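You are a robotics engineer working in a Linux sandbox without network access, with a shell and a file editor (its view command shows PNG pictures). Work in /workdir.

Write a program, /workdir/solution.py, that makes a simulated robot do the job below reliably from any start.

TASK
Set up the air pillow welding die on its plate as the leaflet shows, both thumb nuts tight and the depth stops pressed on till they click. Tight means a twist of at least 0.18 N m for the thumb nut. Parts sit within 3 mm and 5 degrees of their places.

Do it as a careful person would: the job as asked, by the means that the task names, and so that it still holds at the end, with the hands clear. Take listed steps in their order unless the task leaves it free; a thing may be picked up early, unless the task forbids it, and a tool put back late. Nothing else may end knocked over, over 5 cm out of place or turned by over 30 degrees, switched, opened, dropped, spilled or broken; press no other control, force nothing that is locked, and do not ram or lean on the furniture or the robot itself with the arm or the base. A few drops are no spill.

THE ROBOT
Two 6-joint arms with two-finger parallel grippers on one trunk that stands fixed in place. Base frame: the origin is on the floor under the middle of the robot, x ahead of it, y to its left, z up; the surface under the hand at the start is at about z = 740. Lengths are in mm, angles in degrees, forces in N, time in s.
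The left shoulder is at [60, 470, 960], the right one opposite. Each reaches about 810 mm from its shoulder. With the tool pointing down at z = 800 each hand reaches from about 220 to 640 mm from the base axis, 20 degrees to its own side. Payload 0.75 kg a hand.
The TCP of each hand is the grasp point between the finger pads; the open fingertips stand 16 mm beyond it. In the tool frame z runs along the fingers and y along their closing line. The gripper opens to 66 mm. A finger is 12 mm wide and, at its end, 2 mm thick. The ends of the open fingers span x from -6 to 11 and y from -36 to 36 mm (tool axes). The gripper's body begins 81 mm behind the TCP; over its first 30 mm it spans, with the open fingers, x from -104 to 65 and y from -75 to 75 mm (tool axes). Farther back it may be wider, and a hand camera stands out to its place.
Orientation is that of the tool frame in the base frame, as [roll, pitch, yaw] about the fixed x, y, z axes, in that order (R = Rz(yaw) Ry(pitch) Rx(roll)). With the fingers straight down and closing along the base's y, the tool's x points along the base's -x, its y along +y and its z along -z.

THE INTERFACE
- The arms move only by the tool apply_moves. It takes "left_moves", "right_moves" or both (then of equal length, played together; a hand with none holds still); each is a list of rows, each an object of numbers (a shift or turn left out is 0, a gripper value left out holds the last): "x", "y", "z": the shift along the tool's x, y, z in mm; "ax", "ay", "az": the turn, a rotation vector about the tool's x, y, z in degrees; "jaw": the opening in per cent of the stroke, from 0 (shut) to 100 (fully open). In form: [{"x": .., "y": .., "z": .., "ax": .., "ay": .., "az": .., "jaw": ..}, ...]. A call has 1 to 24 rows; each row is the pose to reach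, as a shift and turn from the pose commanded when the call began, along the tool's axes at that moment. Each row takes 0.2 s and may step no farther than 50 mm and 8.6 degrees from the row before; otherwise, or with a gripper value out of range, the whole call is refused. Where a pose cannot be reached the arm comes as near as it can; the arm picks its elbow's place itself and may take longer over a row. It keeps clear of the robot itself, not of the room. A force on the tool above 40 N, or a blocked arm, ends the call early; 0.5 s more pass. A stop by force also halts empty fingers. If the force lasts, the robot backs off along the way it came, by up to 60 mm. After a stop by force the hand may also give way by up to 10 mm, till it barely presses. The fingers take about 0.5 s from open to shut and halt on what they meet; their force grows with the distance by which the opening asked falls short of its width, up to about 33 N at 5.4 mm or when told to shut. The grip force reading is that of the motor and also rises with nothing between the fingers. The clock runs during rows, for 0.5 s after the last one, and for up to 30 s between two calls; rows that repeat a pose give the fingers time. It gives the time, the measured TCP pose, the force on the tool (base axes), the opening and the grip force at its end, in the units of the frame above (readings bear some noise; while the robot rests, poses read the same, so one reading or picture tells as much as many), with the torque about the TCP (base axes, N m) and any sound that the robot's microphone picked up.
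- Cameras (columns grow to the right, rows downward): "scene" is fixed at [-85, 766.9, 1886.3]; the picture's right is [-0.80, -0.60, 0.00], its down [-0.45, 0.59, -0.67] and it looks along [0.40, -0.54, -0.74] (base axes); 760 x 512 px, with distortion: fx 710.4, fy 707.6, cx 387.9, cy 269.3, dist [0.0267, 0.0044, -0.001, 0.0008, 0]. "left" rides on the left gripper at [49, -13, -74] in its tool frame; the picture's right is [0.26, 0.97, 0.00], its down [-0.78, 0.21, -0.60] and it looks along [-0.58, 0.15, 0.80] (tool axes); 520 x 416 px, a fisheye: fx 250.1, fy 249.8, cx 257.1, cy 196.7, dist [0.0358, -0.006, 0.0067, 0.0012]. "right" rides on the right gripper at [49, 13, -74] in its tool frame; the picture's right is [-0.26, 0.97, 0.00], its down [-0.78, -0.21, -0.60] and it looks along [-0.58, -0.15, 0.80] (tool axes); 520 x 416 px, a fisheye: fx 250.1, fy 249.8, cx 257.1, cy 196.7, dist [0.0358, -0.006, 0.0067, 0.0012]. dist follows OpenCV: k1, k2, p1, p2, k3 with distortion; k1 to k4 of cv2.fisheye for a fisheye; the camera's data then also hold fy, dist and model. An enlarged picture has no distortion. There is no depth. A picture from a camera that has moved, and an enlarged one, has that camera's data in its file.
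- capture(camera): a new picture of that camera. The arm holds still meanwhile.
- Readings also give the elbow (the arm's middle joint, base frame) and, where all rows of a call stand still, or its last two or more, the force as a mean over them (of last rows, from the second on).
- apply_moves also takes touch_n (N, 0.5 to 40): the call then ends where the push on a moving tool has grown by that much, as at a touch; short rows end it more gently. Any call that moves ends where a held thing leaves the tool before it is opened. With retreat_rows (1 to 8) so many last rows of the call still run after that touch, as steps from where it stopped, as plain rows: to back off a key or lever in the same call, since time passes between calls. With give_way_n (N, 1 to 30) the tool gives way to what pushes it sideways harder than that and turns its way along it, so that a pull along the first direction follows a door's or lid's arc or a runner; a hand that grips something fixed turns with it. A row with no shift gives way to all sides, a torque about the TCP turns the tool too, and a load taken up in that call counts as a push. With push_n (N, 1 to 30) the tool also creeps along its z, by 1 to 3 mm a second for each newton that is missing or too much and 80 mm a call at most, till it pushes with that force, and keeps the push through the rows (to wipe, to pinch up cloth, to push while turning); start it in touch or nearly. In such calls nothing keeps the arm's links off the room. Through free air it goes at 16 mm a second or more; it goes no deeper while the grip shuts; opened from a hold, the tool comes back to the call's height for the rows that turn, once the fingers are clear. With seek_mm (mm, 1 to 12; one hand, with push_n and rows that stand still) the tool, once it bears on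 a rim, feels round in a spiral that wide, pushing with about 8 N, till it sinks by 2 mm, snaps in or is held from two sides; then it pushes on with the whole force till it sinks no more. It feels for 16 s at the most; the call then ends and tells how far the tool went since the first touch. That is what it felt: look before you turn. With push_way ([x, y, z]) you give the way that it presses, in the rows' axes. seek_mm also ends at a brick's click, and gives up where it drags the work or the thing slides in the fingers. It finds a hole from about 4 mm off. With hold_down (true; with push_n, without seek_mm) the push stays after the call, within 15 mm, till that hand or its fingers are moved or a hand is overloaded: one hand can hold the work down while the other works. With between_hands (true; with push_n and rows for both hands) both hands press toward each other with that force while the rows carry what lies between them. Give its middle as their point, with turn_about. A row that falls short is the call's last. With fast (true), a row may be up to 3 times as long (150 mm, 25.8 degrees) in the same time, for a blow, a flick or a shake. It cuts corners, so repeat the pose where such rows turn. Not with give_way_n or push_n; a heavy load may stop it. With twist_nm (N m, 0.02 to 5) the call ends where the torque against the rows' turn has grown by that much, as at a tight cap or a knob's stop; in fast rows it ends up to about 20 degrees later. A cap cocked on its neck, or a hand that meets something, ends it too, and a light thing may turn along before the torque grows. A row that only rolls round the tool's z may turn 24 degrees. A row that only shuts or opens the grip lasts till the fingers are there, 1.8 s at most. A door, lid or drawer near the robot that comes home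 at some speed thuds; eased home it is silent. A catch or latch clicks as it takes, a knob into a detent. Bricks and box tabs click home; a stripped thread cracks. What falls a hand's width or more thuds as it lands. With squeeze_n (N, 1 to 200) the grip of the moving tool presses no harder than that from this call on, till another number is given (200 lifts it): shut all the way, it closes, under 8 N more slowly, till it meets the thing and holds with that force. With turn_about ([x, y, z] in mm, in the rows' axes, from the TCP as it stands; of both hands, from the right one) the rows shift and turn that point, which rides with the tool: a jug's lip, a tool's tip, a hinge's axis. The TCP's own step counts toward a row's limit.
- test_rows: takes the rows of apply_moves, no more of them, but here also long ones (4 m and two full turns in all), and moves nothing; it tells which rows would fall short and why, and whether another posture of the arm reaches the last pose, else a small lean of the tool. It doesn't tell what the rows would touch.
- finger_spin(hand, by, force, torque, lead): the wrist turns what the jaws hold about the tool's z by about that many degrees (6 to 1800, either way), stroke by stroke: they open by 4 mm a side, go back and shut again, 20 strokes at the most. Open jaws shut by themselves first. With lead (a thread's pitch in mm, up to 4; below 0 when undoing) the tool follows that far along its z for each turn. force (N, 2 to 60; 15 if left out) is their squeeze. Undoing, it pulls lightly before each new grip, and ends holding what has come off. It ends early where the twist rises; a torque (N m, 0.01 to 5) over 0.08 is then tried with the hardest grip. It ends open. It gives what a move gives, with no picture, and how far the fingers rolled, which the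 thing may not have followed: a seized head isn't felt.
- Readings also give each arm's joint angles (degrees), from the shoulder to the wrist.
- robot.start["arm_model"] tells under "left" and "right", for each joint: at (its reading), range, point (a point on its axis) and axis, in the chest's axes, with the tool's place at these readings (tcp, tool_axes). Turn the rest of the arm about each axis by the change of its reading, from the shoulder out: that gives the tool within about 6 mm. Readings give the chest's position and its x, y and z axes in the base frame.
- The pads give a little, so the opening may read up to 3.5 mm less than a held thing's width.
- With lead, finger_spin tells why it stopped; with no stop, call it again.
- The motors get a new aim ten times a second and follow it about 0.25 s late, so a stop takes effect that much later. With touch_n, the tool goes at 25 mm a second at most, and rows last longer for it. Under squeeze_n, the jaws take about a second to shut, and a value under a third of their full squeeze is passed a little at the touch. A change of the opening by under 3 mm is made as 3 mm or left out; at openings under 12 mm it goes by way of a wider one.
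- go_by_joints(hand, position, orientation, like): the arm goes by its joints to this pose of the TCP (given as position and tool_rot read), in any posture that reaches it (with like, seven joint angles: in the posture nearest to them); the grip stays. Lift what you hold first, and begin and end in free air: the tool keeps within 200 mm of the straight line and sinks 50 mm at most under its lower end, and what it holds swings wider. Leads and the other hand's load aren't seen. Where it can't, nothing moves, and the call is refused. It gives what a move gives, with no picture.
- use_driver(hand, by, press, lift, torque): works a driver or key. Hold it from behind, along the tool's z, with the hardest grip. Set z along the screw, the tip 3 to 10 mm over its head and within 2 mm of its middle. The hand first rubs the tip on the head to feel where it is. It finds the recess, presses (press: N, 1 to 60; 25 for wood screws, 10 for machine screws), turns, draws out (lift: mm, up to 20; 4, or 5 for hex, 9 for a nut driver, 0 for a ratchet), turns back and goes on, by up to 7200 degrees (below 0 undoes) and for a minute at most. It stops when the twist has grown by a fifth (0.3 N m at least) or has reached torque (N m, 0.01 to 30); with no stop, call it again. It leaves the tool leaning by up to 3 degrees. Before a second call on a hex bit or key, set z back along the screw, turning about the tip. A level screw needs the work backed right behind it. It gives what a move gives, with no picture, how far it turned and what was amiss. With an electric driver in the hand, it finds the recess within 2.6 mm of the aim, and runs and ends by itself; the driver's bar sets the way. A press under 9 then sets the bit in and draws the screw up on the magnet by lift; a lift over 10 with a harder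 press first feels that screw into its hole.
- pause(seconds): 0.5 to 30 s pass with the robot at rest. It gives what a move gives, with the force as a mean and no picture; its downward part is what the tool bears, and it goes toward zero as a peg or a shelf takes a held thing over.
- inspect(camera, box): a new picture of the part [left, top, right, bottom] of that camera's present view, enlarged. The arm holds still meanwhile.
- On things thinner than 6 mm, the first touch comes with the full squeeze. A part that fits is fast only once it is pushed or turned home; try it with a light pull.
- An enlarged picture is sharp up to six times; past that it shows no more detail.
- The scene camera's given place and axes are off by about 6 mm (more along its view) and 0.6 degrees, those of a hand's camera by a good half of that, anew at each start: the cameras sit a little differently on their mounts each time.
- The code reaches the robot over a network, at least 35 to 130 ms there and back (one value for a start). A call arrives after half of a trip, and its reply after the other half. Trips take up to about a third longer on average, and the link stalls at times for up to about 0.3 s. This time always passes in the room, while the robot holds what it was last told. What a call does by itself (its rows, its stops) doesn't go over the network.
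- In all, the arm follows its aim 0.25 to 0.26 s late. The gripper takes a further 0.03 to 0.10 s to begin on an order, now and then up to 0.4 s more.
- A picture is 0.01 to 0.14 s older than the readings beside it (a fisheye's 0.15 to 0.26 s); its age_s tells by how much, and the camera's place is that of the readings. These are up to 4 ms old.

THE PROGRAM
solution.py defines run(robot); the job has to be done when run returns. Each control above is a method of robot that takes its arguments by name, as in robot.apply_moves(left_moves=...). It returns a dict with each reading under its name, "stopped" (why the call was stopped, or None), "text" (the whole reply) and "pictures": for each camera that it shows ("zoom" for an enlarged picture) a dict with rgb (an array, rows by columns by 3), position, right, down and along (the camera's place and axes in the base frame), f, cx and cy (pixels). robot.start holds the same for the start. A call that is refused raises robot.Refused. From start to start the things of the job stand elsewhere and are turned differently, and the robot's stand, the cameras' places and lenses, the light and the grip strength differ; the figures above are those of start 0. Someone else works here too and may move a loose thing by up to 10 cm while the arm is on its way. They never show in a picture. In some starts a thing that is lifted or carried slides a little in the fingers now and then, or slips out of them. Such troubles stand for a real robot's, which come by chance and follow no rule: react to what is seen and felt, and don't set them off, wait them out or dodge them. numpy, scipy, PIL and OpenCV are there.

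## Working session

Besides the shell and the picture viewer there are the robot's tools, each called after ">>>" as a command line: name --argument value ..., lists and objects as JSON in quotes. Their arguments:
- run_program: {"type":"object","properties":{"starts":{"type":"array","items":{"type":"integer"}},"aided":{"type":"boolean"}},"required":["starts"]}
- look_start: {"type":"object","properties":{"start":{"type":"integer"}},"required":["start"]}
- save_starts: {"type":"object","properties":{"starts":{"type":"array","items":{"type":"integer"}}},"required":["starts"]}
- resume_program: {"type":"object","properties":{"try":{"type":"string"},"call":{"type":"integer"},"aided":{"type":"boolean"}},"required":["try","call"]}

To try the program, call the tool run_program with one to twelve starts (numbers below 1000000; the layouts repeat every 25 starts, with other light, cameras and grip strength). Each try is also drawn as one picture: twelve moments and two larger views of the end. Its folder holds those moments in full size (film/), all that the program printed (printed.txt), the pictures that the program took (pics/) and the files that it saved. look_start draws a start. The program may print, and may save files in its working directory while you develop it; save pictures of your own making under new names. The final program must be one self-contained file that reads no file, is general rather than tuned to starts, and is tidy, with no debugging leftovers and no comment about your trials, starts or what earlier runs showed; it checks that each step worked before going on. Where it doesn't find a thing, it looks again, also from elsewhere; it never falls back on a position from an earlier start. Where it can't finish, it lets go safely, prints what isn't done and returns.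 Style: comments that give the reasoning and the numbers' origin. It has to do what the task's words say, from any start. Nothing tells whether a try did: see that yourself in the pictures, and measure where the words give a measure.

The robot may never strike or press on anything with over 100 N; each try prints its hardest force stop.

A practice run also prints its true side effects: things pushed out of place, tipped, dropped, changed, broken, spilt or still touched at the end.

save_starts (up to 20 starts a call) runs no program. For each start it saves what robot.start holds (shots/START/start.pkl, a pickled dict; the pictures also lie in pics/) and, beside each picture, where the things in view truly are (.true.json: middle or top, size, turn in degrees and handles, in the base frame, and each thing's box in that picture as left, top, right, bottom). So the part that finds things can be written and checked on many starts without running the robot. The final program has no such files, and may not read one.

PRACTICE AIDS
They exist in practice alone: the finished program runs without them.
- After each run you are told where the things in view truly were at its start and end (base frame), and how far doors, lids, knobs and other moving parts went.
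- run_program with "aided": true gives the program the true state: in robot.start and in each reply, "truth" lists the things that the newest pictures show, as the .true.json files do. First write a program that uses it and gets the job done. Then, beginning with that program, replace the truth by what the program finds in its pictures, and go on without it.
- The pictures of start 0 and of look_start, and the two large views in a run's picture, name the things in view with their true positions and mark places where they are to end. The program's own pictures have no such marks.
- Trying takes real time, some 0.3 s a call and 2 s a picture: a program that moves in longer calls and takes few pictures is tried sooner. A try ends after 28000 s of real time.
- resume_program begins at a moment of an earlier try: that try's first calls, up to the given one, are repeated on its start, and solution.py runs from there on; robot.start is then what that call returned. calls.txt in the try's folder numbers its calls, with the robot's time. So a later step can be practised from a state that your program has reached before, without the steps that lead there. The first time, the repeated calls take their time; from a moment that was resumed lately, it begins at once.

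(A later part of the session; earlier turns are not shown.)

View /workdir/pics/m1.png

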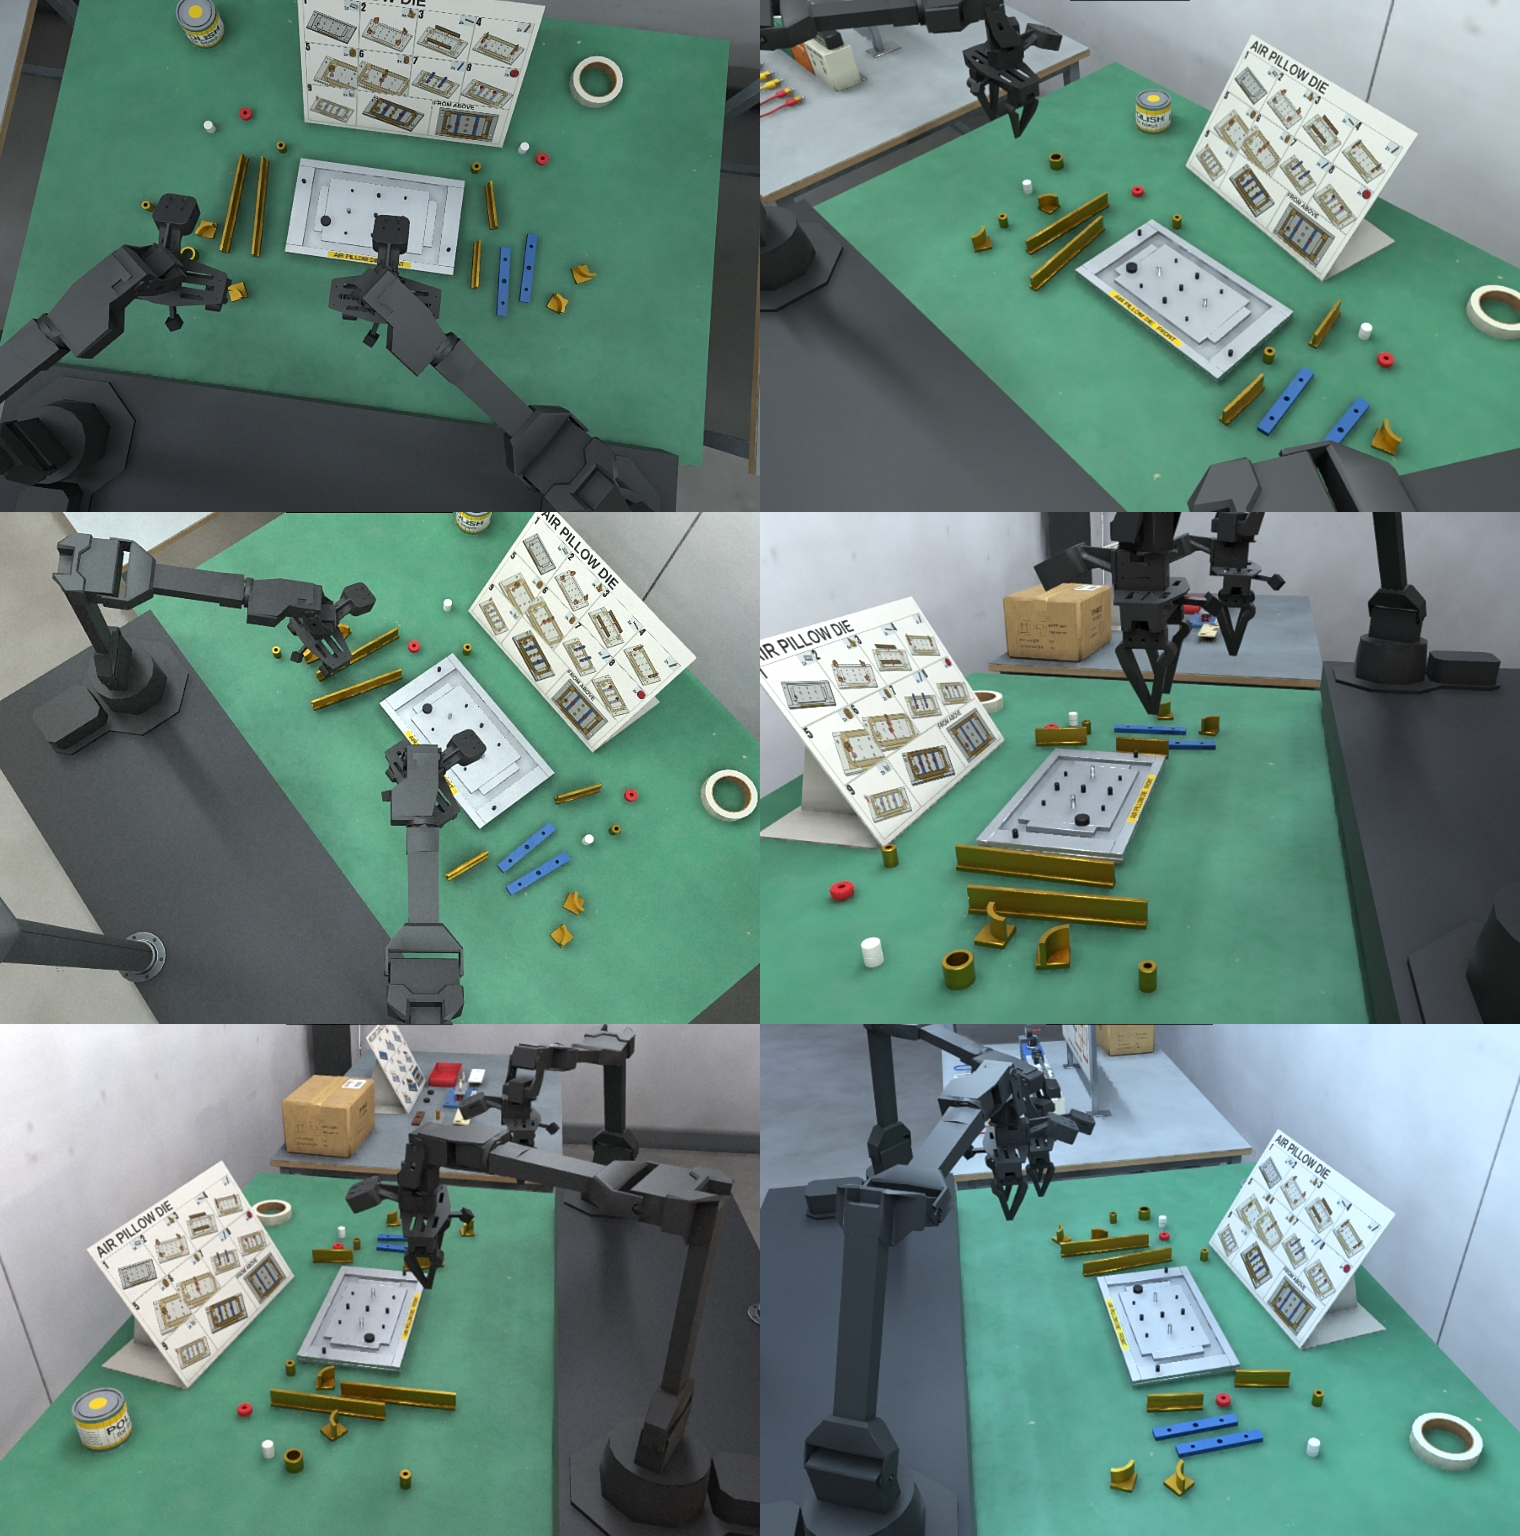

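>>> run_program --starts '[17]' --aided true

```text
start 17: the program ran to its end; ended at 6 s after 13 calls; force stops 0; side effects: none; picture: runs/002_start17/film.png
truly, at the start (base frame, mm): die plate middle [555.0, 0.0, 759.0], turned -90.0 degrees; corner rule middle [362.0, 255.0, 757.0], turned -65.0 degrees; corner rule middle [480.0, 338.0, 757.0], turned -4.0 degrees; corner rule middle [429.0, -390.0, 757.0], turned -112.0 degrees; corner rule middle [496.0, -433.0, 757.0], turned 116.0 degrees; long rule middle [540.0, 239.0, 757.0], turned 4.0 degrees; short rule middle [484.0, -218.0, 757.0], turned 3.0 degrees; clamp bar middle [459.0, -277.0, 745.0], turned -87.0 degrees; long rule middle [540.0, 292.0, 757.0], turned -2.0 degrees; short rule middle [611.0, -234.0, 757.0], turned 14.0 degrees; clamp bar middle [493.0, -324.0, 745.0], turned -90.0 degrees; valve ring middle [422.0, 361.0, 753.0], turned -59.0 degrees; quilting button middle [509.0, 463.0, 753.0], turned -116.0 degrees; quilting button middle [673.0, 215.0, 753.0], turned -70.0 degrees; quilting button middle [686.0, -191.0, 753.0], turned -84.0 degrees; thumb nut middle [735.0, 302.0, 747.0], turned -105.0 degrees
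truly, at the end (base frame, mm): die plate middle [555.0, 0.0, 759.0], turned -90.0 degrees; corner rule middle [362.0, 255.0, 757.0], turned -65.0 degrees; corner rule middle [480.0, 338.0, 757.0], turned -4.0 degrees; corner rule middle [429.0, -390.0, 757.0], turned -112.0 degrees; corner rule middle [496.0, -433.0, 757.0], turned 116.0 degrees; long rule middle [540.0, 239.0, 757.0], turned 4.0 degrees; short rule middle [484.0, -218.0, 757.0], turned 3.0 degrees; clamp bar middle [459.0, -277.0, 745.0], turned -87.0 degrees; long rule middle [540.0, 292.0, 757.0], turned -2.0 degrees; short rule middle [611.0, -234.0, 757.0], turned 14.0 degrees; clamp bar middle [493.0, -324.0, 745.0], turned -90.0 degrees; valve ring middle [422.0, 361.0, 753.0], turned -59.0 degrees; quilting button middle [509.0, 463.0, 753.0], turned -116.0 degrees; quilting button middle [673.0, 215.0, 753.0], turned -70.0 degrees; quilting button middle [686.0, -191.0, 753.0], turned -84.0 degrees; thumb nut middle [735.0, 302.0, 747.0], turned -105.0 degrees
__', '__reduce__', '__reduce_ex__', '__repr__', '__setattr__', '__sizeof__', '__static_attributes__', '__str__', '__subclasshook__', '__weakref__', '_answer', '_n', 'start']
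time_s: 1.5
left_position: [301.4, 449.4, 1046.3]
left_tool_rot: [179.9, -0.6, 179.9]
left_wrist_force: [6.2, -2.3, 3.5]
left_moment: [0.1, -0.06, 0.08]
left_width: 66.1
left_finger_force: 0.0
left_joint angles: [5.0, -21.6, 0.0, 114.4, -0.1, 87.8, 4.9]
left_elbow: [4.7, 475.1, 1261.1]
right_position: [348.8, -44.3, 1027.3]
right_tool_rot: [-178.9, -0.8, -179.6]
right_wrist_force: [-2.6, -4.2, -2.4]
right_moment: [0.11, -0.02, 0.03]
right_width: 66.1
right_finger_force: 0.1
right_joint angles: [55.8, 36.3, 0.0, 42.0, 0.1, 103.1, 55.4]
right_elbow: [186.9, -283.1, 1166.0]
chest position: [-0.0, 0.0, 960.0]
chest axes: [[1.0, 0.0, 0.0], [0.0, 1.0, 0.0], [0.0, 0.0, 1.0]]
time_s: 3.8
left_position: [301.1, 448.9, 1046.2]
left_tool_rot: [179.9, -0.7, 179.9]
left_wrist_force: [6.3, -2.0, 2.9]
left_moment: [0.06, -0.05, 0.1]
left_width: 66.1
left_finger_force: 0.1
left_joint angles: [5.0, -21.7, 0.0, 114.5, 0.0, 87.8, 4.8]
left_elbow: [4.7, 475.1, 1261.1]
right_position: [301.2, -448.3, 1046.3]
right_tool_rot: [-179.8, -0.9, -179.9]
right_wrist_force: [6.3, 2.1, 2.4]
right_moment: [-0.02, 0.14, -0.09]
right_width: 66.1
right_finger_force: 0.1
right_joint angles: [5.2, -21.5, 0.0, 114.3, -0.1, 88.1, 5.1]
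right_elbow: [5.8, -475.0, 1261.0]
chest position: [-0.0, 0.0, 960.0]
chest axes: [[1.0, -0.0001, 0.0], [0.0001, 1.0, 0.0], [0.0, 0.0, 1.0]]
taken
dict_keys(['stopped', 'text', 'taken', 'truth', 'pictures'])
[291, 162, 470, 279] 4.25 times; it has an f, cx and cy of its own (511, 760, 3) {'position': array([ 299.9,  -50.1, 1864.5]), 'right': array([ 0.1456, -0.9893,  0.    ]), 'down': array([-0.9798, -0.1442, -0.1384]), 'along': array([ 0.1369,  0.0202, -0.9904]), 'f': 2360.9, 'cx': 411.5, 'cy': 463.1, 'age_s': 0.042}
[291, 162, 390, 230] (511, 760, 3)
[370, 162, 470, 230] (511, 760, 3)
[291, 210, 390, 279] (511, 760, 3)
[370, 210, 470, 279] (511, 760, 3)
[288, 0, 524, 166] 3.10 times; it has an f, cx and cy of its own (511, 760, 3) {'position': array([ 299.9,  -50.1, 1864.5]), 'right': array([ 0.1456, -0.9893,  0.    ]), 'down': array([-0.9798, -0.1442, -0.1384]), 'along': array([ 0.1369,  0.0202, -0.9904]), 'f': 1721.3, 'cx': 324.3, 'cy': 830.7, 'age_s': 0.067}
[288, 0, 416, 93] (511, 760, 3)
[396, 0, 524, 93] (511, 760, 3)
[288, 73, 416, 166] (511, 760, 3)
[396, 73, 524, 166] (511, 760, 3)
```

```bash
cd /workdir; ls runs/002_start17 runs/002_start17/*; cat runs/002_start17/calls.txt; head -c 6000 runs/002_start17/printed.txt
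```

```text
runs/002_start17/calls.txt
runs/002_start17/film.png
runs/002_start17/printed.txt
runs/002_start17/solution.py

runs/002_start17:
calls.txt
film
film.png
pics
printed.txt
solution.py

runs/002_start17/film:
00_0s.png
01_0s.png
02_0s.png
03_4s.png
04_4s.png
05_4s.png
06_4s.png
07_4s.png
08_4s.png
09_6s.png
10_6s.png
11_6s.png

runs/002_start17/pics:
000_left.json
000_left.png
000_right.json
000_right.png
000_scene.json
000_scene.png
003_scene.json
003_scene.png
004_zoom.json
004_zoom.png
005_zoom.json
005_zoom.png
006_zoom.json
006_zoom.png
007_zoom.json
007_zoom.png
008_zoom.json
008_zoom.png
009_zoom.json
009_zoom.png
010_zoom.json
010_zoom.png
011_zoom.json
011_zoom.png
012_zoom.json
012_zoom.png
013_zoom.json
013_zoom.png
1 1.5 s go_by_joints
2 3.8 s go_by_joints
3 3.9 s capture
4 4.0 s inspect
5 4.2 s inspect
6 4.3 s inspect
7 4.5 s inspect
8 4.7 s inspect
9 4.8 s inspect
10 5.0 s inspect
11 5.1 s inspect
12 5.3 s inspect
13 5.5 s inspect
[{'name': 'die plate', 'centre': [555.0, 0.0, 759.0], 'size': [344.0, 200.0, 39.0], 'yaw': -90.0, 'tilt': 0, 'foot_top_z': [740.0, 779.0]}, {'name': 'corner rule', 'centre': [362.0, 255.0, 757.0], 'size': [34.0, 34.0, 34.0], 'yaw': -65.0, 'tilt': 0, 'foot_top_z': [740.0, 774.0]}, {'name': 'corner rule', 'centre': [480.0, 338.0, 757.0], 'size': [34.0, 34.0, 34.0], 'yaw': -4.0, 'tilt': 0, 'foot_top_z': [740.0, 774.0]}, {'name': 'corner rule', 'centre': [429.0, -390.0, 757.0], 'size': [34.0, 34.0, 34.0], 'yaw': -112.0, 'tilt': 0, 'foot_top_z': [740.0, 774.0]}, {'name': 'corner rule', 'centre': [496.0, -433.0, 757.0], 'size': [34.0, 34.0, 34.0], 'yaw': 116.0, 'tilt': 0, 'foot_top_z': [740.0, 774.0]}, {'name': 'long rule', 'centre': [540.0, 239.0, 757.0], 'size': [206.0, 16.0, 34.0], 'yaw': 4.0, 'tilt': 0, 'foot_top_z': [740.0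, 774.0]}, {'name': 'short rule', 'centre': [484.0, -218.0, 757.0], 'size': [96.0, 16.0, 34.0], 'yaw': 3.0, 'tilt': 0, 'foot_top_z': [740.0, 774.0]}, {'name': 'clamp bar', 'centre': [459.0, -277.0, 745.0], 'size': [20.0, 142.0, 10.0], 'yaw': -87.0, 'tilt': 0, 'foot_top_z': [740.0, 750.0]}, {'name': 'long rule', 'centre': [540.0, 292.0, 757.0], 'size': [206.0, 16.0, 34.0], 'yaw': -2.0, 'tilt': 0, 'foot_top_z': [740.0, 774.0]}, {'name': 'short rule', 'centre': [611.0, -234.0, 757.0], 'size': [96.0, 16.0, 34.0], 'yaw': 14.0, 'tilt': 0, 'foot_top_z': [740.0, 774.0]}, {'name': 'clamp bar', 'centre': [493.0, -324.0, 745.0], 'size': [20.0, 142.0, 10.0], 'yaw': -90.0, 'tilt': 0, 'foot_top_z': [740.0, 750.0]}, {'name': 'valve ring', 'centre': [422.0, 361.0, 753.0], 'size': [30.0, 30.0, 26.0], 'yaw': -59.0, 'tilt': 0, 'foot_top_z': [740.0, 766.0]}, {'name': 'quilting button', 'centre': [509.0, 463.0, 753.0], 'size': [18.0, 18.0, 26.0], 'yaw': -116.0, 'tilt': 0, 'foot_top_z': [740.0, 766.0]}, {'name': 'quilting button', 'centre': [673.0, 215.0, 753.0], 'size': [18.0, 18.0, 26.0], 'yaw': -70.0, 'tilt': 0, 'foot_top_z': [740.0, 766.0]}, {'name': 'quilting button', 'centre': [686.0, -191.0, 753.0], 'size': [18.0, 18.0, 26.0], 'yaw': -84.0, 'tilt': 0, 'foot_top_z': [740.0, 766.0]}, {'name': 'thumb nut', 'centre': [735.0, 302.0, 747.0], 'size': [26.0, 26.0, 14.0], 'yaw': -105.0, 'tilt': 0, 'foot_top_z': [740.0, 754.0]}]
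['Refused', '__class__', '__delattr__', '__dict__', '__dir__', '__doc__', '__eq__', '__firstlineno__', '__format__', '__ge__', '__getattr__', '__getattribute__', '__getstate__', '__gt__', '__hash__', '__init__', '__init_subclass__', '__le__', '__lt__', '__module__', '__ne__', '__new__', '__reduce__', '__reduce_ex__', '__repr__', '__setattr__', '__sizeof__', '__static_attributes__', '__str__', '__subclasshook__', '__weakref__', '_answer', '_n', 'start']
time_s: 1.5
left_position: [301.4, 449.4, 1046.3]
left_tool_rot: [179.9, -0.6, 179.9]
left_wrist_force: [6.2, -2.3, 3.5]
left_moment: [0.1, -0.06, 0.08]
left_width: 66.1
left_finger_force: 0.0
left_joint angles: [5.0, -21.6, 0.0, 114.4, -0.1, 87.8, 4.9]
left_elbow: [4.7, 475.1, 1261.1]
right_position: [348.8, -44.3, 1027.3]
right_tool_rot: [-178.9, -0.8, -179.6]
right_wrist_force: [-2.6, -4.2, -2.4]
right_moment: [0.11, -0.02, 0.03]
right_width: 66.1
right_finger_force: 0.1
right_joint angles: [55.8, 36.3, 0.0, 42.0, 0.1, 103.1, 55.4]
right_elbow: [186.9, -283.1, 1166.0]
chest position: [-0.0, 0.0, 960.0]
chest axes: [[1.0, 0.0, 0.0], [0.0, 1.0, 0.0], [0.0, 0.0, 1.0]]
time_s: 3.8
left_position: [301.1, 448.9, 1046.2]
left_tool_rot: [179.9, -0.7, 179.9]
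left_wrist_force: [6.3, -2.0, 2.9]
left_moment: [0.06, -0.05, 0.1]
left_width: 66.1
left_finger_force: 0.1
left_joint angles: [5.0, -21.7, 0.0, 114.5, 0.0, 87.8, 4.8]
left_elbow: [4.7, 475.1, 1261.1]
right_position: [301.2, -448.3, 1046.3]
right_tool_rot: [-179.8, -0.9, -179.9]
right_wrist_force: [6.3, 2.1, 2.4]
right_moment: [-0.02, 0.14, -0.09]
right_width: 66.1
right_finger_force: 0.1
right_joint angles: [5.2, -21.5, 0.0, 114.3, -0.1, 88.1, 5.1]
right_elbow: [5.8, -475.0, 1261.0]
chest position: [-0.0, 0.0, 960.0]
chest axes: [[1.0, -0.0001, 0.0], [0.0001, 1.0, 0.0], [0.0, 0.0, 1.0]]
taken
dict_keys(['stopped', 'text', 'taken', 'truth', 'pictures'])
[291, 162, 470, 279] 4.25 times; it has an f, cx and cy of its own (511, 760, 3) {'position': array([ 299.9,  -50.1, 1864.5]), 'right': array([ 0.1456, -0.9893,  0.    ]), 'down': array([-0.9798, -0.1442, -0.1384]), 'along': array([ 0.1369,  0.0202, -0.9904]), 'f': 2360.9, 'cx': 411.5, 'cy': 463.1, 'age_s': 0.042}
[291, 162, 390, 230] (511, 760, 3)
[370, 162, 470, 230] (511, 760, 3)
[291, 210, 390, 279] (511, 760, 3)
[370, 210, 470, 279] (511, 760, 3)
[288, 0, 524, 166] 3.10 times; it has an f, cx and cy of its own (511, 760, 3) {'position': array([ 299.9,  -50.1, 1864.5]), 'right': array([ 0.1456, -0.9893,  0.    ]), 'down': array([-0.9798, -0.1442, -0.1384]), 'along': array([ 0.1369,  0.0202, -0.9904]), 'f': 1721.3, 'cx': 324.3, 'cy': 830.7, 'age_s': 0.067}
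[288, 0, 416, 93] (511, 760, 3)
[396, 0, 524, 93] (511, 760, 3)
[288, 73, 416, 166] (511, 760, 3)
[396, 73, 524, 166] (511, 760, 3)
```

View /workdir/runs/002_start17/pics/004_zoom.png

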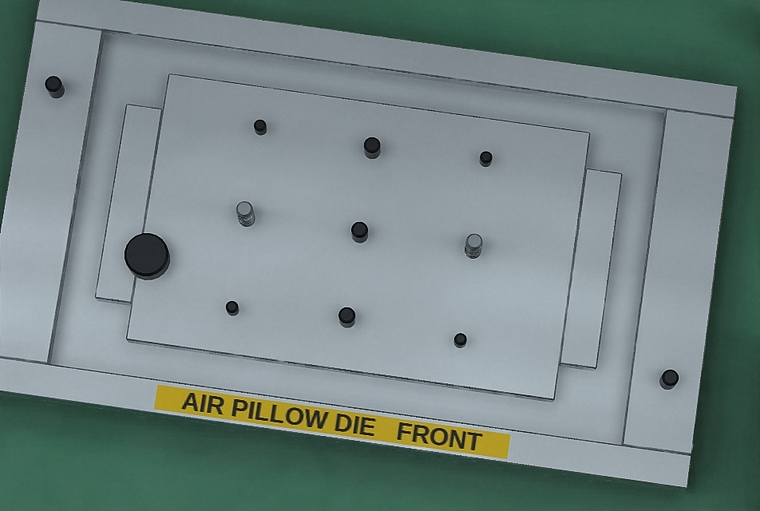

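```bash
cd /workdir; cat > mont.py <<'E'
import sys,cv2,numpy as np
out=sys.argv[1]; n=int(sys.argv[2]); sc=float(sys.argv[3])
ims=[cv2.imread(f) for f in sys.argv[4:]]
ims=[cv2.resize(i,None,fx=sc,fy=sc,interpolation=cv2.INTER_AREA if sc<1 else cv2.INTER_CUBIC) for i in ims]
h=max(i.shape[0] for i in ims); w=max(i.shape[1] for i in ims)
ims=[np.pad(i,((0,h-i.shape[0]),(0,w-i.shape[1]),(0,0))) for i in ims]
for i,f in zip(ims,sys.argv[4:]): cv2.putText(i,f.split('/')[-1][:-4],(3,12),0,0.4,(0,255,255),1)
while len(ims)%n: ims.append(np.zeros_like(ims[0]))
cv2.imwrite(out,np.vstack([np.hstack(ims[i:i+n]) for i in range(0,len(ims),n)]))
E
python3 mont.py pics/a.png 2 1 runs/002_start17/pics/01[0-3]_zoom.png
```

```text
(no output)
```

View /workdir/pics/a.png

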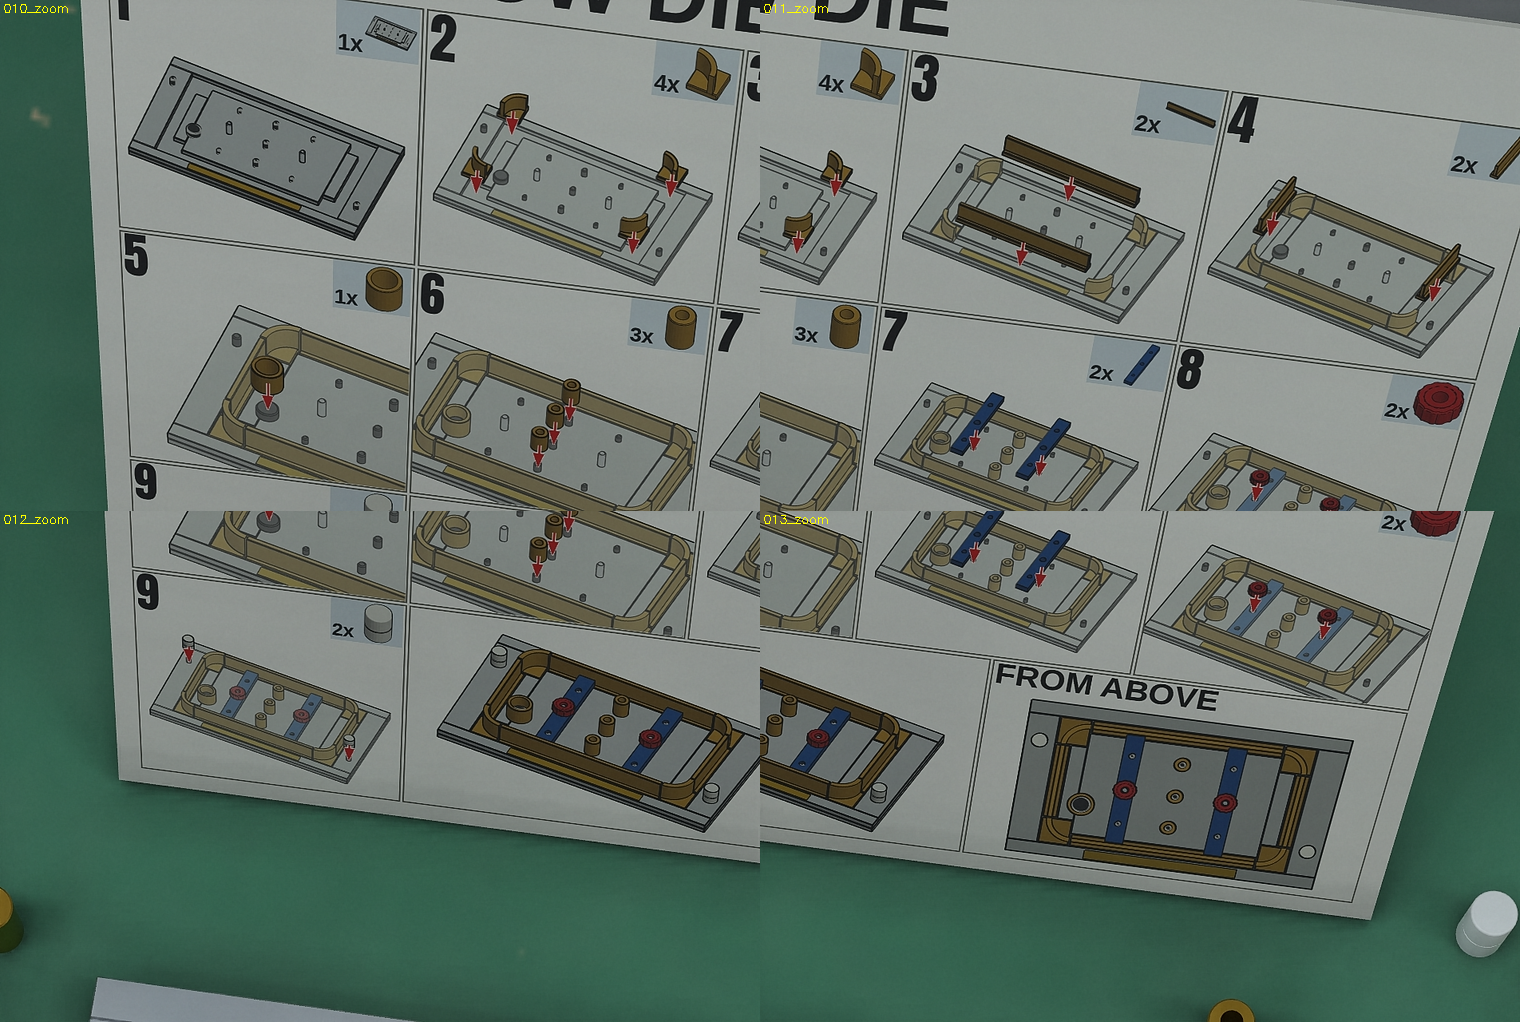

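```bash
cd /workdir; cat > solution.py <<'E'
import numpy as np, cv2
def proj(c,P):
    P=np.atleast_2d(P)-c['position']
    x=P@c['right']/(P@c['along']); y=P@c['down']/(P@c['along'])
    return np.stack([c['cx']+c['f']*x,c['cy']+c['f']*y],1)
def run(robot):
    r=robot.go_by_joints(hand='left',position=[300,450,1050],orientation=[180,0,180])
    r=robot.go_by_joints(hand='right',position=[300,-450,1050],orientation=[180,0,180])
    r=robot.capture(camera='scene')
    c=r['pictures']['scene']
    def z(p,w=63):
        u,v=proj(c,np.array(p,float))[0]
        u=min(max(u,w),759-w); v=min(max(v,w*.67),511-w*.67)
        b=[int(u-w),int(v-w*.67),int(u+w),int(v+w*.67)]
        r=robot.inspect(camera='scene',box=b); print(p,b,r['text'])
    w=int(c['f']*230/np.linalg.norm(c['position']-[555,0,750]))
    z([555,0,750],w)
    for p in ([500,100,750],[610,100,750],[500,-100,750],[610,-100,750],[555,0,750]): z(p)
    for p in ([480,350,750],[520,250,750],[700,260,750],[500,-230,750],[500,-330,750],[500,-420,750],[680,-280,750]): z(p)
E
```

```text
(no output)
```

>>> run_program --starts '[11,10,15,1]' --aided true

```text
start 11: the program ran to its end; ended at 4 s after 16 calls; force stops 0; side effects: none; picture: runs/003_start11/film.png
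truly, at the start (base frame, mm): die plate middle [555.0, 0.0, 759.0], turned -90.0 degrees; corner rule middle [485.0, 366.0, 757.0], turned -74.0 degrees; corner rule middle [557.0, 344.0, 757.0], turned -3.0 degrees; corner rule middle [398.0, -353.0, 757.0], turned -100.0 degrees; corner rule middle [498.0, -429.0, 757.0], turned 102.0 degrees; long rule middle [557.0, 218.0, 757.0], turned -1.0 degrees; short rule middle [504.0, -207.0, 757.0], turned 0.0 degrees; clamp bar middle [448.0, -261.0, 745.0], turned -81.0 degrees; long rule middle [503.0, 296.0, 757.0], turned 2.0 degrees; short rule middle [664.0, -235.0, 757.0], turned 15.0 degrees; clamp bar middle [512.0, -335.0, 745.0], turned -86.0 degrees; valve ring middle [565.0, 413.0, 753.0], turned -74.0 degrees; quilting button middle [382.0, 389.0, 753.0], turned -68.0 degrees; quilting button middle [748.0, 224.0, 753.0], turned -109.0 degrees; quilting button middle [634.0, -303.0, 753.0], turned -115.0 degrees; thumb nut middle [765.0, 302.0, 747.0], turned -92.0 degrees
truly, at the end (base frame, mm): die plate middle [555.0, 0.0, 759.0], turned -90.0 degrees; corner rule middle [485.0, 366.0, 757.0], turned -74.0 degrees; corner rule middle [557.0, 344.0, 757.0], turned -3.0 degrees; corner rule middle [398.0, -353.0, 757.0], turned -100.0 degrees; corner rule middle [498.0, -429.0, 757.0], turned 102.0 degrees; long rule middle [557.0, 218.0, 757.0], turned -1.0 degrees; short rule middle [504.0, -207.0, 757.0], turned 0.0 degrees; clamp bar middle [448.0, -261.0, 745.0], turned -81.0 degrees; long rule middle [503.0, 296.0, 757.0], turned 2.0 degrees; short rule middle [664.0, -235.0, 757.0], turned 15.0 degrees; clamp bar middle [512.0, -335.0, 745.0], turned -86.0 degrees; valve ring middle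 [565.0, 413.0, 753.0], turned -74.0 degrees; quilting button middle [382.0, 389.0, 753.0], turned -68.0 degrees; quilting button middle [748.0, 224.0, 753.0], turned -109.0 degrees; quilting button middle [634.0, -303.0, 753.0], turned -115.0 degrees; thumb nut middle [765.0, 302.0, 747.0], turned -92.0 degrees
[555, 0, 750] [174, 186, 470, 384] 2.57 times; it has an f, cx and cy of its own
[500, 100, 750] [277, 276, 403, 361] 5.99 times; it has an f, cx and cy of its own
[610, 100, 750] [202, 269, 328, 354] 5.98 times; it has an f, cx and cy of its own
[500, -100, 750] [307, 220, 433, 305] 5.98 times; it has an f, cx and cy of its own
[610, -100, 750] [244, 215, 370, 300] 5.99 times; it has an f, cx and cy of its own
[555, 0, 750] [259, 243, 385, 327] 6.04 times; it has an f, cx and cy of its own
[480, 350, 750] [234, 388, 360, 473] 6.00 times; it has an f, cx and cy of its own
[520, 250, 750] [228, 333, 354, 417] 6.04 times; it has an f, cx and cy of its own
[700, 260, 750] [86, 322, 212, 406] 6.07 times; it has an f, cx and cy of its own
[500, -230, 750] [323, 193, 449, 277] 6.03 times; it has an f, cx and cy of its own
[500, -330, 750] [333, 175, 459, 259] 6.03 times; it has an f, cx and cy of its own
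[500, -420, 750] [340, 160, 466, 245] 6.00 times; it has an f, cx and cy of its own
[680, -280, 750] [237, 177, 363, 262] 5.99 times; it has an f, cx and cy of its own

start 10: the program ran to its end; ended at 4 s after 16 calls; force stops 0; side effects: none; picture: runs/003_start10/film.png
truly, at the start (base frame, mm): die plate middle [555.0, 0.0, 759.0], turned -90.0 degrees; corner rule middle [453.0, 346.0, 757.0], turned -106.0 degrees; corner rule middle [543.0, 356.0, 757.0], turned -15.0 degrees; corner rule middle [366.0, -298.0, 757.0], turned -72.0 degrees; corner rule middle [583.0, -409.0, 757.0], turned 82.0 degrees; long rule middle [468.0, 252.0, 757.0], turned 0.0 degrees; short rule middle [410.0, -200.0, 757.0], turned -1.0 degrees; clamp bar middle [542.0, -274.0, 745.0], turned -88.0 degrees; long rule middle [535.0, 291.0, 757.0], turned -4.0 degrees; short rule middle [568.0, -211.0, 757.0], turned -12.0 degrees; clamp bar middle [538.0, -314.0, 745.0], turned -90.0 degrees; valve ring middle [542.0, 429.0, 753.0], turned -62.0 degrees; quilting button middle [391.0, 303.0, 753.0], turned -76.0 degrees; quilting button middle [725.0, 216.0, 753.0], turned -89.0 degrees; quilting button middle [758.0, -252.0, 753.0], turned -96.0 degrees; thumb nut middle [704.0, 275.0, 747.0], turned -80.0 degrees
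truly, at the end (base frame, mm): die plate middle [555.0, 0.0, 759.0], turned -90.0 degrees; corner rule middle [453.0, 346.0, 757.0], turned -106.0 degrees; corner rule middle [543.0, 356.0, 757.0], turned -15.0 degrees; corner rule middle [366.0, -298.0, 757.0], turned -72.0 degrees; corner rule middle [583.0, -409.0, 757.0], turned 82.0 degrees; long rule middle [468.0, 252.0, 757.0], turned 0.0 degrees; short rule middle [410.0, -200.0, 757.0], turned -1.0 degrees; clamp bar middle [542.0, -274.0, 745.0], turned -88.0 degrees; long rule middle [535.0, 291.0, 757.0], turned -4.0 degrees; short rule middle [568.0, -211.0, 757.0], turned -12.0 degrees; clamp bar middle [538.0, -314.0, 745.0], turned -90.0 degrees; valve ring middle [542.0, 429.0, 753.0], turned -62.0 degrees; quilting button middle [391.0, 303.0, 753.0], turned -76.0 degrees; quilting button middle [725.0, 216.0, 753.0], turned -89.0 degrees; quilting button middle [758.0, -252.0, 753.0], turned -96.0 degrees; thumb nut middle [704.0, 275.0, 747.0], turned -80.0 degrees
[555, 0, 750] [216, 195, 498, 384] 2.69 times; it has an f, cx and cy of its own
[500, 100, 750] [238, 225, 364, 310] 5.99 times; it has an f, cx and cy of its own
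[610, 100, 750] [295, 207, 421, 292] 5.99 times; it has an f, cx and cy of its own
[500, -100, 750] [292, 294, 418, 379] 5.99 times; it has an f, cx and cy of its own
[610, -100, 750] [355, 271, 481, 355] 6.03 times; it has an f, cx and cy of its own
[555, 0, 750] [294, 247, 420, 331] 6.03 times; it has an f, cx and cy of its own
[480, 350, 750] [177, 163, 303, 248] 5.99 times; it has an f, cx and cy of its own
[520, 250, 750] [215, 181, 341, 266] 5.99 times; it has an f, cx and cy of its own
[700, 260, 750] [298, 155, 424, 240] 6.00 times; it has an f, cx and cy of its own
[500, -230, 750] [336, 351, 462, 436] 6.00 times; it has an f, cx and cy of its own
[500, -330, 750] [378, 404, 504, 489] 6.01 times; it has an f, cx and cy of its own
[500, -420, 750] [422, 426, 548, 511] 6.01 times; it has an f, cx and cy of its own
[680, -280, 750] [466, 327, 592, 411] 6.06 times; it has an f, cx and cy of its own

start 15: the program ran to its end; ended at 6 s after 16 calls; force stops 0; side effects: none; picture: runs/003_start15/film.png
truly, at the start (base frame, mm): die plate middle [555.0, 0.0, 759.0], turned -90.0 degrees; corner rule middle [438.0, 357.0, 757.0], turned -119.0 degrees; corner rule middle [516.0, 362.0, 757.0], turned -24.0 degrees; corner rule middle [370.0, -275.0, 757.0], turned -101.0 degrees; corner rule middle [508.0, -410.0, 757.0], turned 128.0 degrees; long rule middle [503.0, 218.0, 757.0], turned 6.0 degrees; short rule middle [493.0, -236.0, 757.0], turned -9.0 degrees; clamp bar middle [506.0, -288.0, 745.0], turned -96.0 degrees; long rule middle [522.0, 280.0, 757.0], turned -5.0 degrees; short rule middle [620.0, -232.0, 757.0], turned 17.0 degrees; clamp bar middle [502.0, -344.0, 745.0], turned -84.0 degrees; valve ring middle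 [574.0, 450.0, 753.0], turned -83.0 degrees; quilting button middle [578.0, 373.0, 753.0], turned -92.0 degrees; quilting button middle [664.0, 296.0, 753.0], turned -127.0 degrees; quilting button middle [615.0, -316.0, 753.0], turned -105.0 degrees; thumb nut middle [682.0, 340.0, 747.0], turned -102.0 degrees
truly, at the end (base frame, mm): die plate middle [555.0, 0.0, 759.0], turned -90.0 degrees; corner rule middle [438.0, 357.0, 757.0], turned -119.0 degrees; corner rule middle [516.0, 362.0, 757.0], turned -24.0 degrees; corner rule middle [370.0, -275.0, 757.0], turned -101.0 degrees; corner rule middle [508.0, -410.0, 757.0], turned 128.0 degrees; long rule middle [503.0, 218.0, 757.0], turned 6.0 degrees; short rule middle [493.0, -236.0, 757.0], turned -9.0 degrees; clamp bar middle [506.0, -288.0, 745.0], turned -96.0 degrees; long rule middle [522.0, 280.0, 757.0], turned -5.0 degrees; short rule middle [620.0, -232.0, 757.0], turned 17.0 degrees; clamp bar middle [502.0, -344.0, 745.0], turned -84.0 degrees; quilting button middle [578.0, 373.0, 753.0], turned -92.0 degrees; quilting button middle [664.0, 296.0, 753.0], turned -127.0 degrees; quilting button middle [615.0, -316.0, 753.0], turned -105.0 degrees; thumb nut middle [682.0, 340.0, 747.0], turned -102.0 degrees; depth stop middle [637.0, 390.0, 752.0], turned -57.0 degrees
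[555, 0, 750] [223, 199, 487, 376] 2.88 times; it has an f, cx and cy of its own
[500, 100, 750] [238, 227, 364, 311] 6.04 times; it has an f, cx and cy of its own
[610, 100, 750] [290, 208, 416, 293] 5.99 times; it has an f, cx and cy of its own
[500, -100, 750] [294, 289, 420, 373] 6.03 times; it has an f, cx and cy of its own
[610, -100, 750] [351, 265, 477, 349] 6.04 times; it has an f, cx and cy of its own
[555, 0, 750] [292, 245, 418, 329] 6.03 times; it has an f, cx and cy of its own
[480, 350, 750] [176, 171, 302, 255] 6.05 times; it has an f, cx and cy of its own
[520, 250, 750] [213, 187, 339, 271] 6.05 times; it has an f, cx and cy of its own
[700, 260, 750] [289, 161, 415, 245] 6.04 times; it has an f, cx and cy of its own
[500, -230, 750] [339, 339, 465, 424] 6.00 times; it has an f, cx and cy of its own
[500, -330, 750] [381, 386, 507, 470] 6.04 times; it has an f, cx and cy of its own
[500, -420, 750] [426, 426, 552, 511] 6.01 times; it has an f, cx and cy of its own
[680, -280, 750] [457, 313, 583, 397] 6.06 times; it has an f, cx and cy of its own

start 1: the program ran to its end; ended at 6 s after 16 calls; force stops 0; side effects: none; picture: runs/003_start1/film.png
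truly, at the start (base frame, mm): die plate middle [555.0, 0.0, 759.0], turned -90.0 degrees; corner rule middle [383.0, 369.0, 757.0], turned -58.0 degrees; corner rule middle [537.0, 356.0, 757.0], turned 14.0 degrees; corner rule middle [446.0, -384.0, 757.0], turned -87.0 degrees; corner rule middle [543.0, -428.0, 757.0], turned 66.0 degrees; long rule middle [571.0, 236.0, 757.0], turned -3.0 degrees; short rule middle [424.0, -213.0, 757.0], turned 1.0 degrees; clamp bar middle [450.0, -274.0, 745.0], turned -69.0 degrees; long rule middle [503.0, 298.0, 757.0], turned -1.0 degrees; short rule middle [612.0, -227.0, 757.0], turned 6.0 degrees; clamp bar middle [525.0, -335.0, 745.0], turned -90.0 degrees; valve ring middle [557.0, 446.0, 753.0], turned -114.0 degrees; quilting button middle [474.0, 426.0, 753.0], turned -88.0 degrees; quilting button middle [695.0, 145.0, 753.0], turned -86.0 degrees; quilting button middle [618.0, -289.0, 753.0], turned -123.0 degrees; thumb nut middle [682.0, 340.0, 747.0], turned -123.0 degrees
truly, at the end (base frame, mm): die plate middle [555.0, 0.0, 759.0], turned -90.0 degrees; corner rule middle [383.0, 369.0, 757.0], turned -58.0 degrees; corner rule middle [537.0, 356.0, 757.0], turned 14.0 degrees; corner rule middle [446.0, -384.0, 757.0], turned -87.0 degrees; corner rule middle [543.0, -428.0, 757.0], turned 66.0 degrees; long rule middle [571.0, 236.0, 757.0], turned -3.0 degrees; short rule middle [424.0, -213.0, 757.0], turned 1.0 degrees; clamp bar middle [450.0, -274.0, 745.0], turned -69.0 degrees; long rule middle [503.0, 298.0, 757.0], turned -1.0 degrees; short rule middle [612.0, -227.0, 757.0], turned 6.0 degrees; clamp bar middle [525.0, -335.0, 745.0], turned -90.0 degrees; valve ring middle [557.0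, 446.0, 753.0], turned -114.0 degrees; quilting button middle [474.0, 426.0, 753.0], turned -88.0 degrees; quilting button middle [695.0, 145.0, 753.0], turned -86.0 degrees; quilting button middle [618.0, -289.0, 753.0], turned -123.0 degrees; thumb nut middle [682.0, 340.0, 747.0], turned -123.0 degrees
[555, 0, 750] [235, 155, 503, 334] 2.84 times; it has an f, cx and cy of its own
[500, 100, 750] [319, 246, 445, 330] 6.03 times; it has an f, cx and cy of its own
[610, 100, 750] [254, 232, 380, 317] 5.98 times; it has an f, cx and cy of its own
[500, -100, 750] [352, 175, 478, 259] 6.04 times; it has an f, cx and cy of its own
[610, -100, 750] [294, 165, 420, 249] 6.03 times; it has an f, cx and cy of its own
[555, 0, 750] [306, 202, 432, 286] 6.03 times; it has an f, cx and cy of its own
[480, 350, 750] [275, 375, 401, 459] 6.03 times; it has an f, cx and cy of its own
[520, 250, 750] [274, 311, 400, 396] 5.99 times; it has an f, cx and cy of its own
[700, 260, 750] [155, 289, 281, 374] 5.99 times; it has an f, cx and cy of its own
[500, -230, 750] [369, 138, 495, 223] 6.00 times; it has an f, cx and cy of its own
[500, -330, 750] [380, 113, 506, 198] 6.00 times; it has an f, cx and cy of its own
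[500, -420, 750] [390, 94, 516, 178] 6.04 times; it has an f, cx and cy of its own
[680, -280, 750] [291, 112, 417, 197] 6.01 times; it has an f, cx and cy of its own
```

```bash
cd /workdir; R=runs/003_start11/pics; python3 mont.py pics/a.png 2 1 $R/005_zoom.png $R/006_zoom.png $R/010_zoom.png $R/011_zoom.png $R/012_zoom.png $R/009_zoom.png;  R=runs/003_start10/pics; python3 mont.py pics/b.png 2 1 $R/004_zoom.png $R/007_zoom.png $R/013_zoom.png $R/014_zoom.png $R/015_zoom.png $R/016_zoom.png
```

```text
(no output)
```

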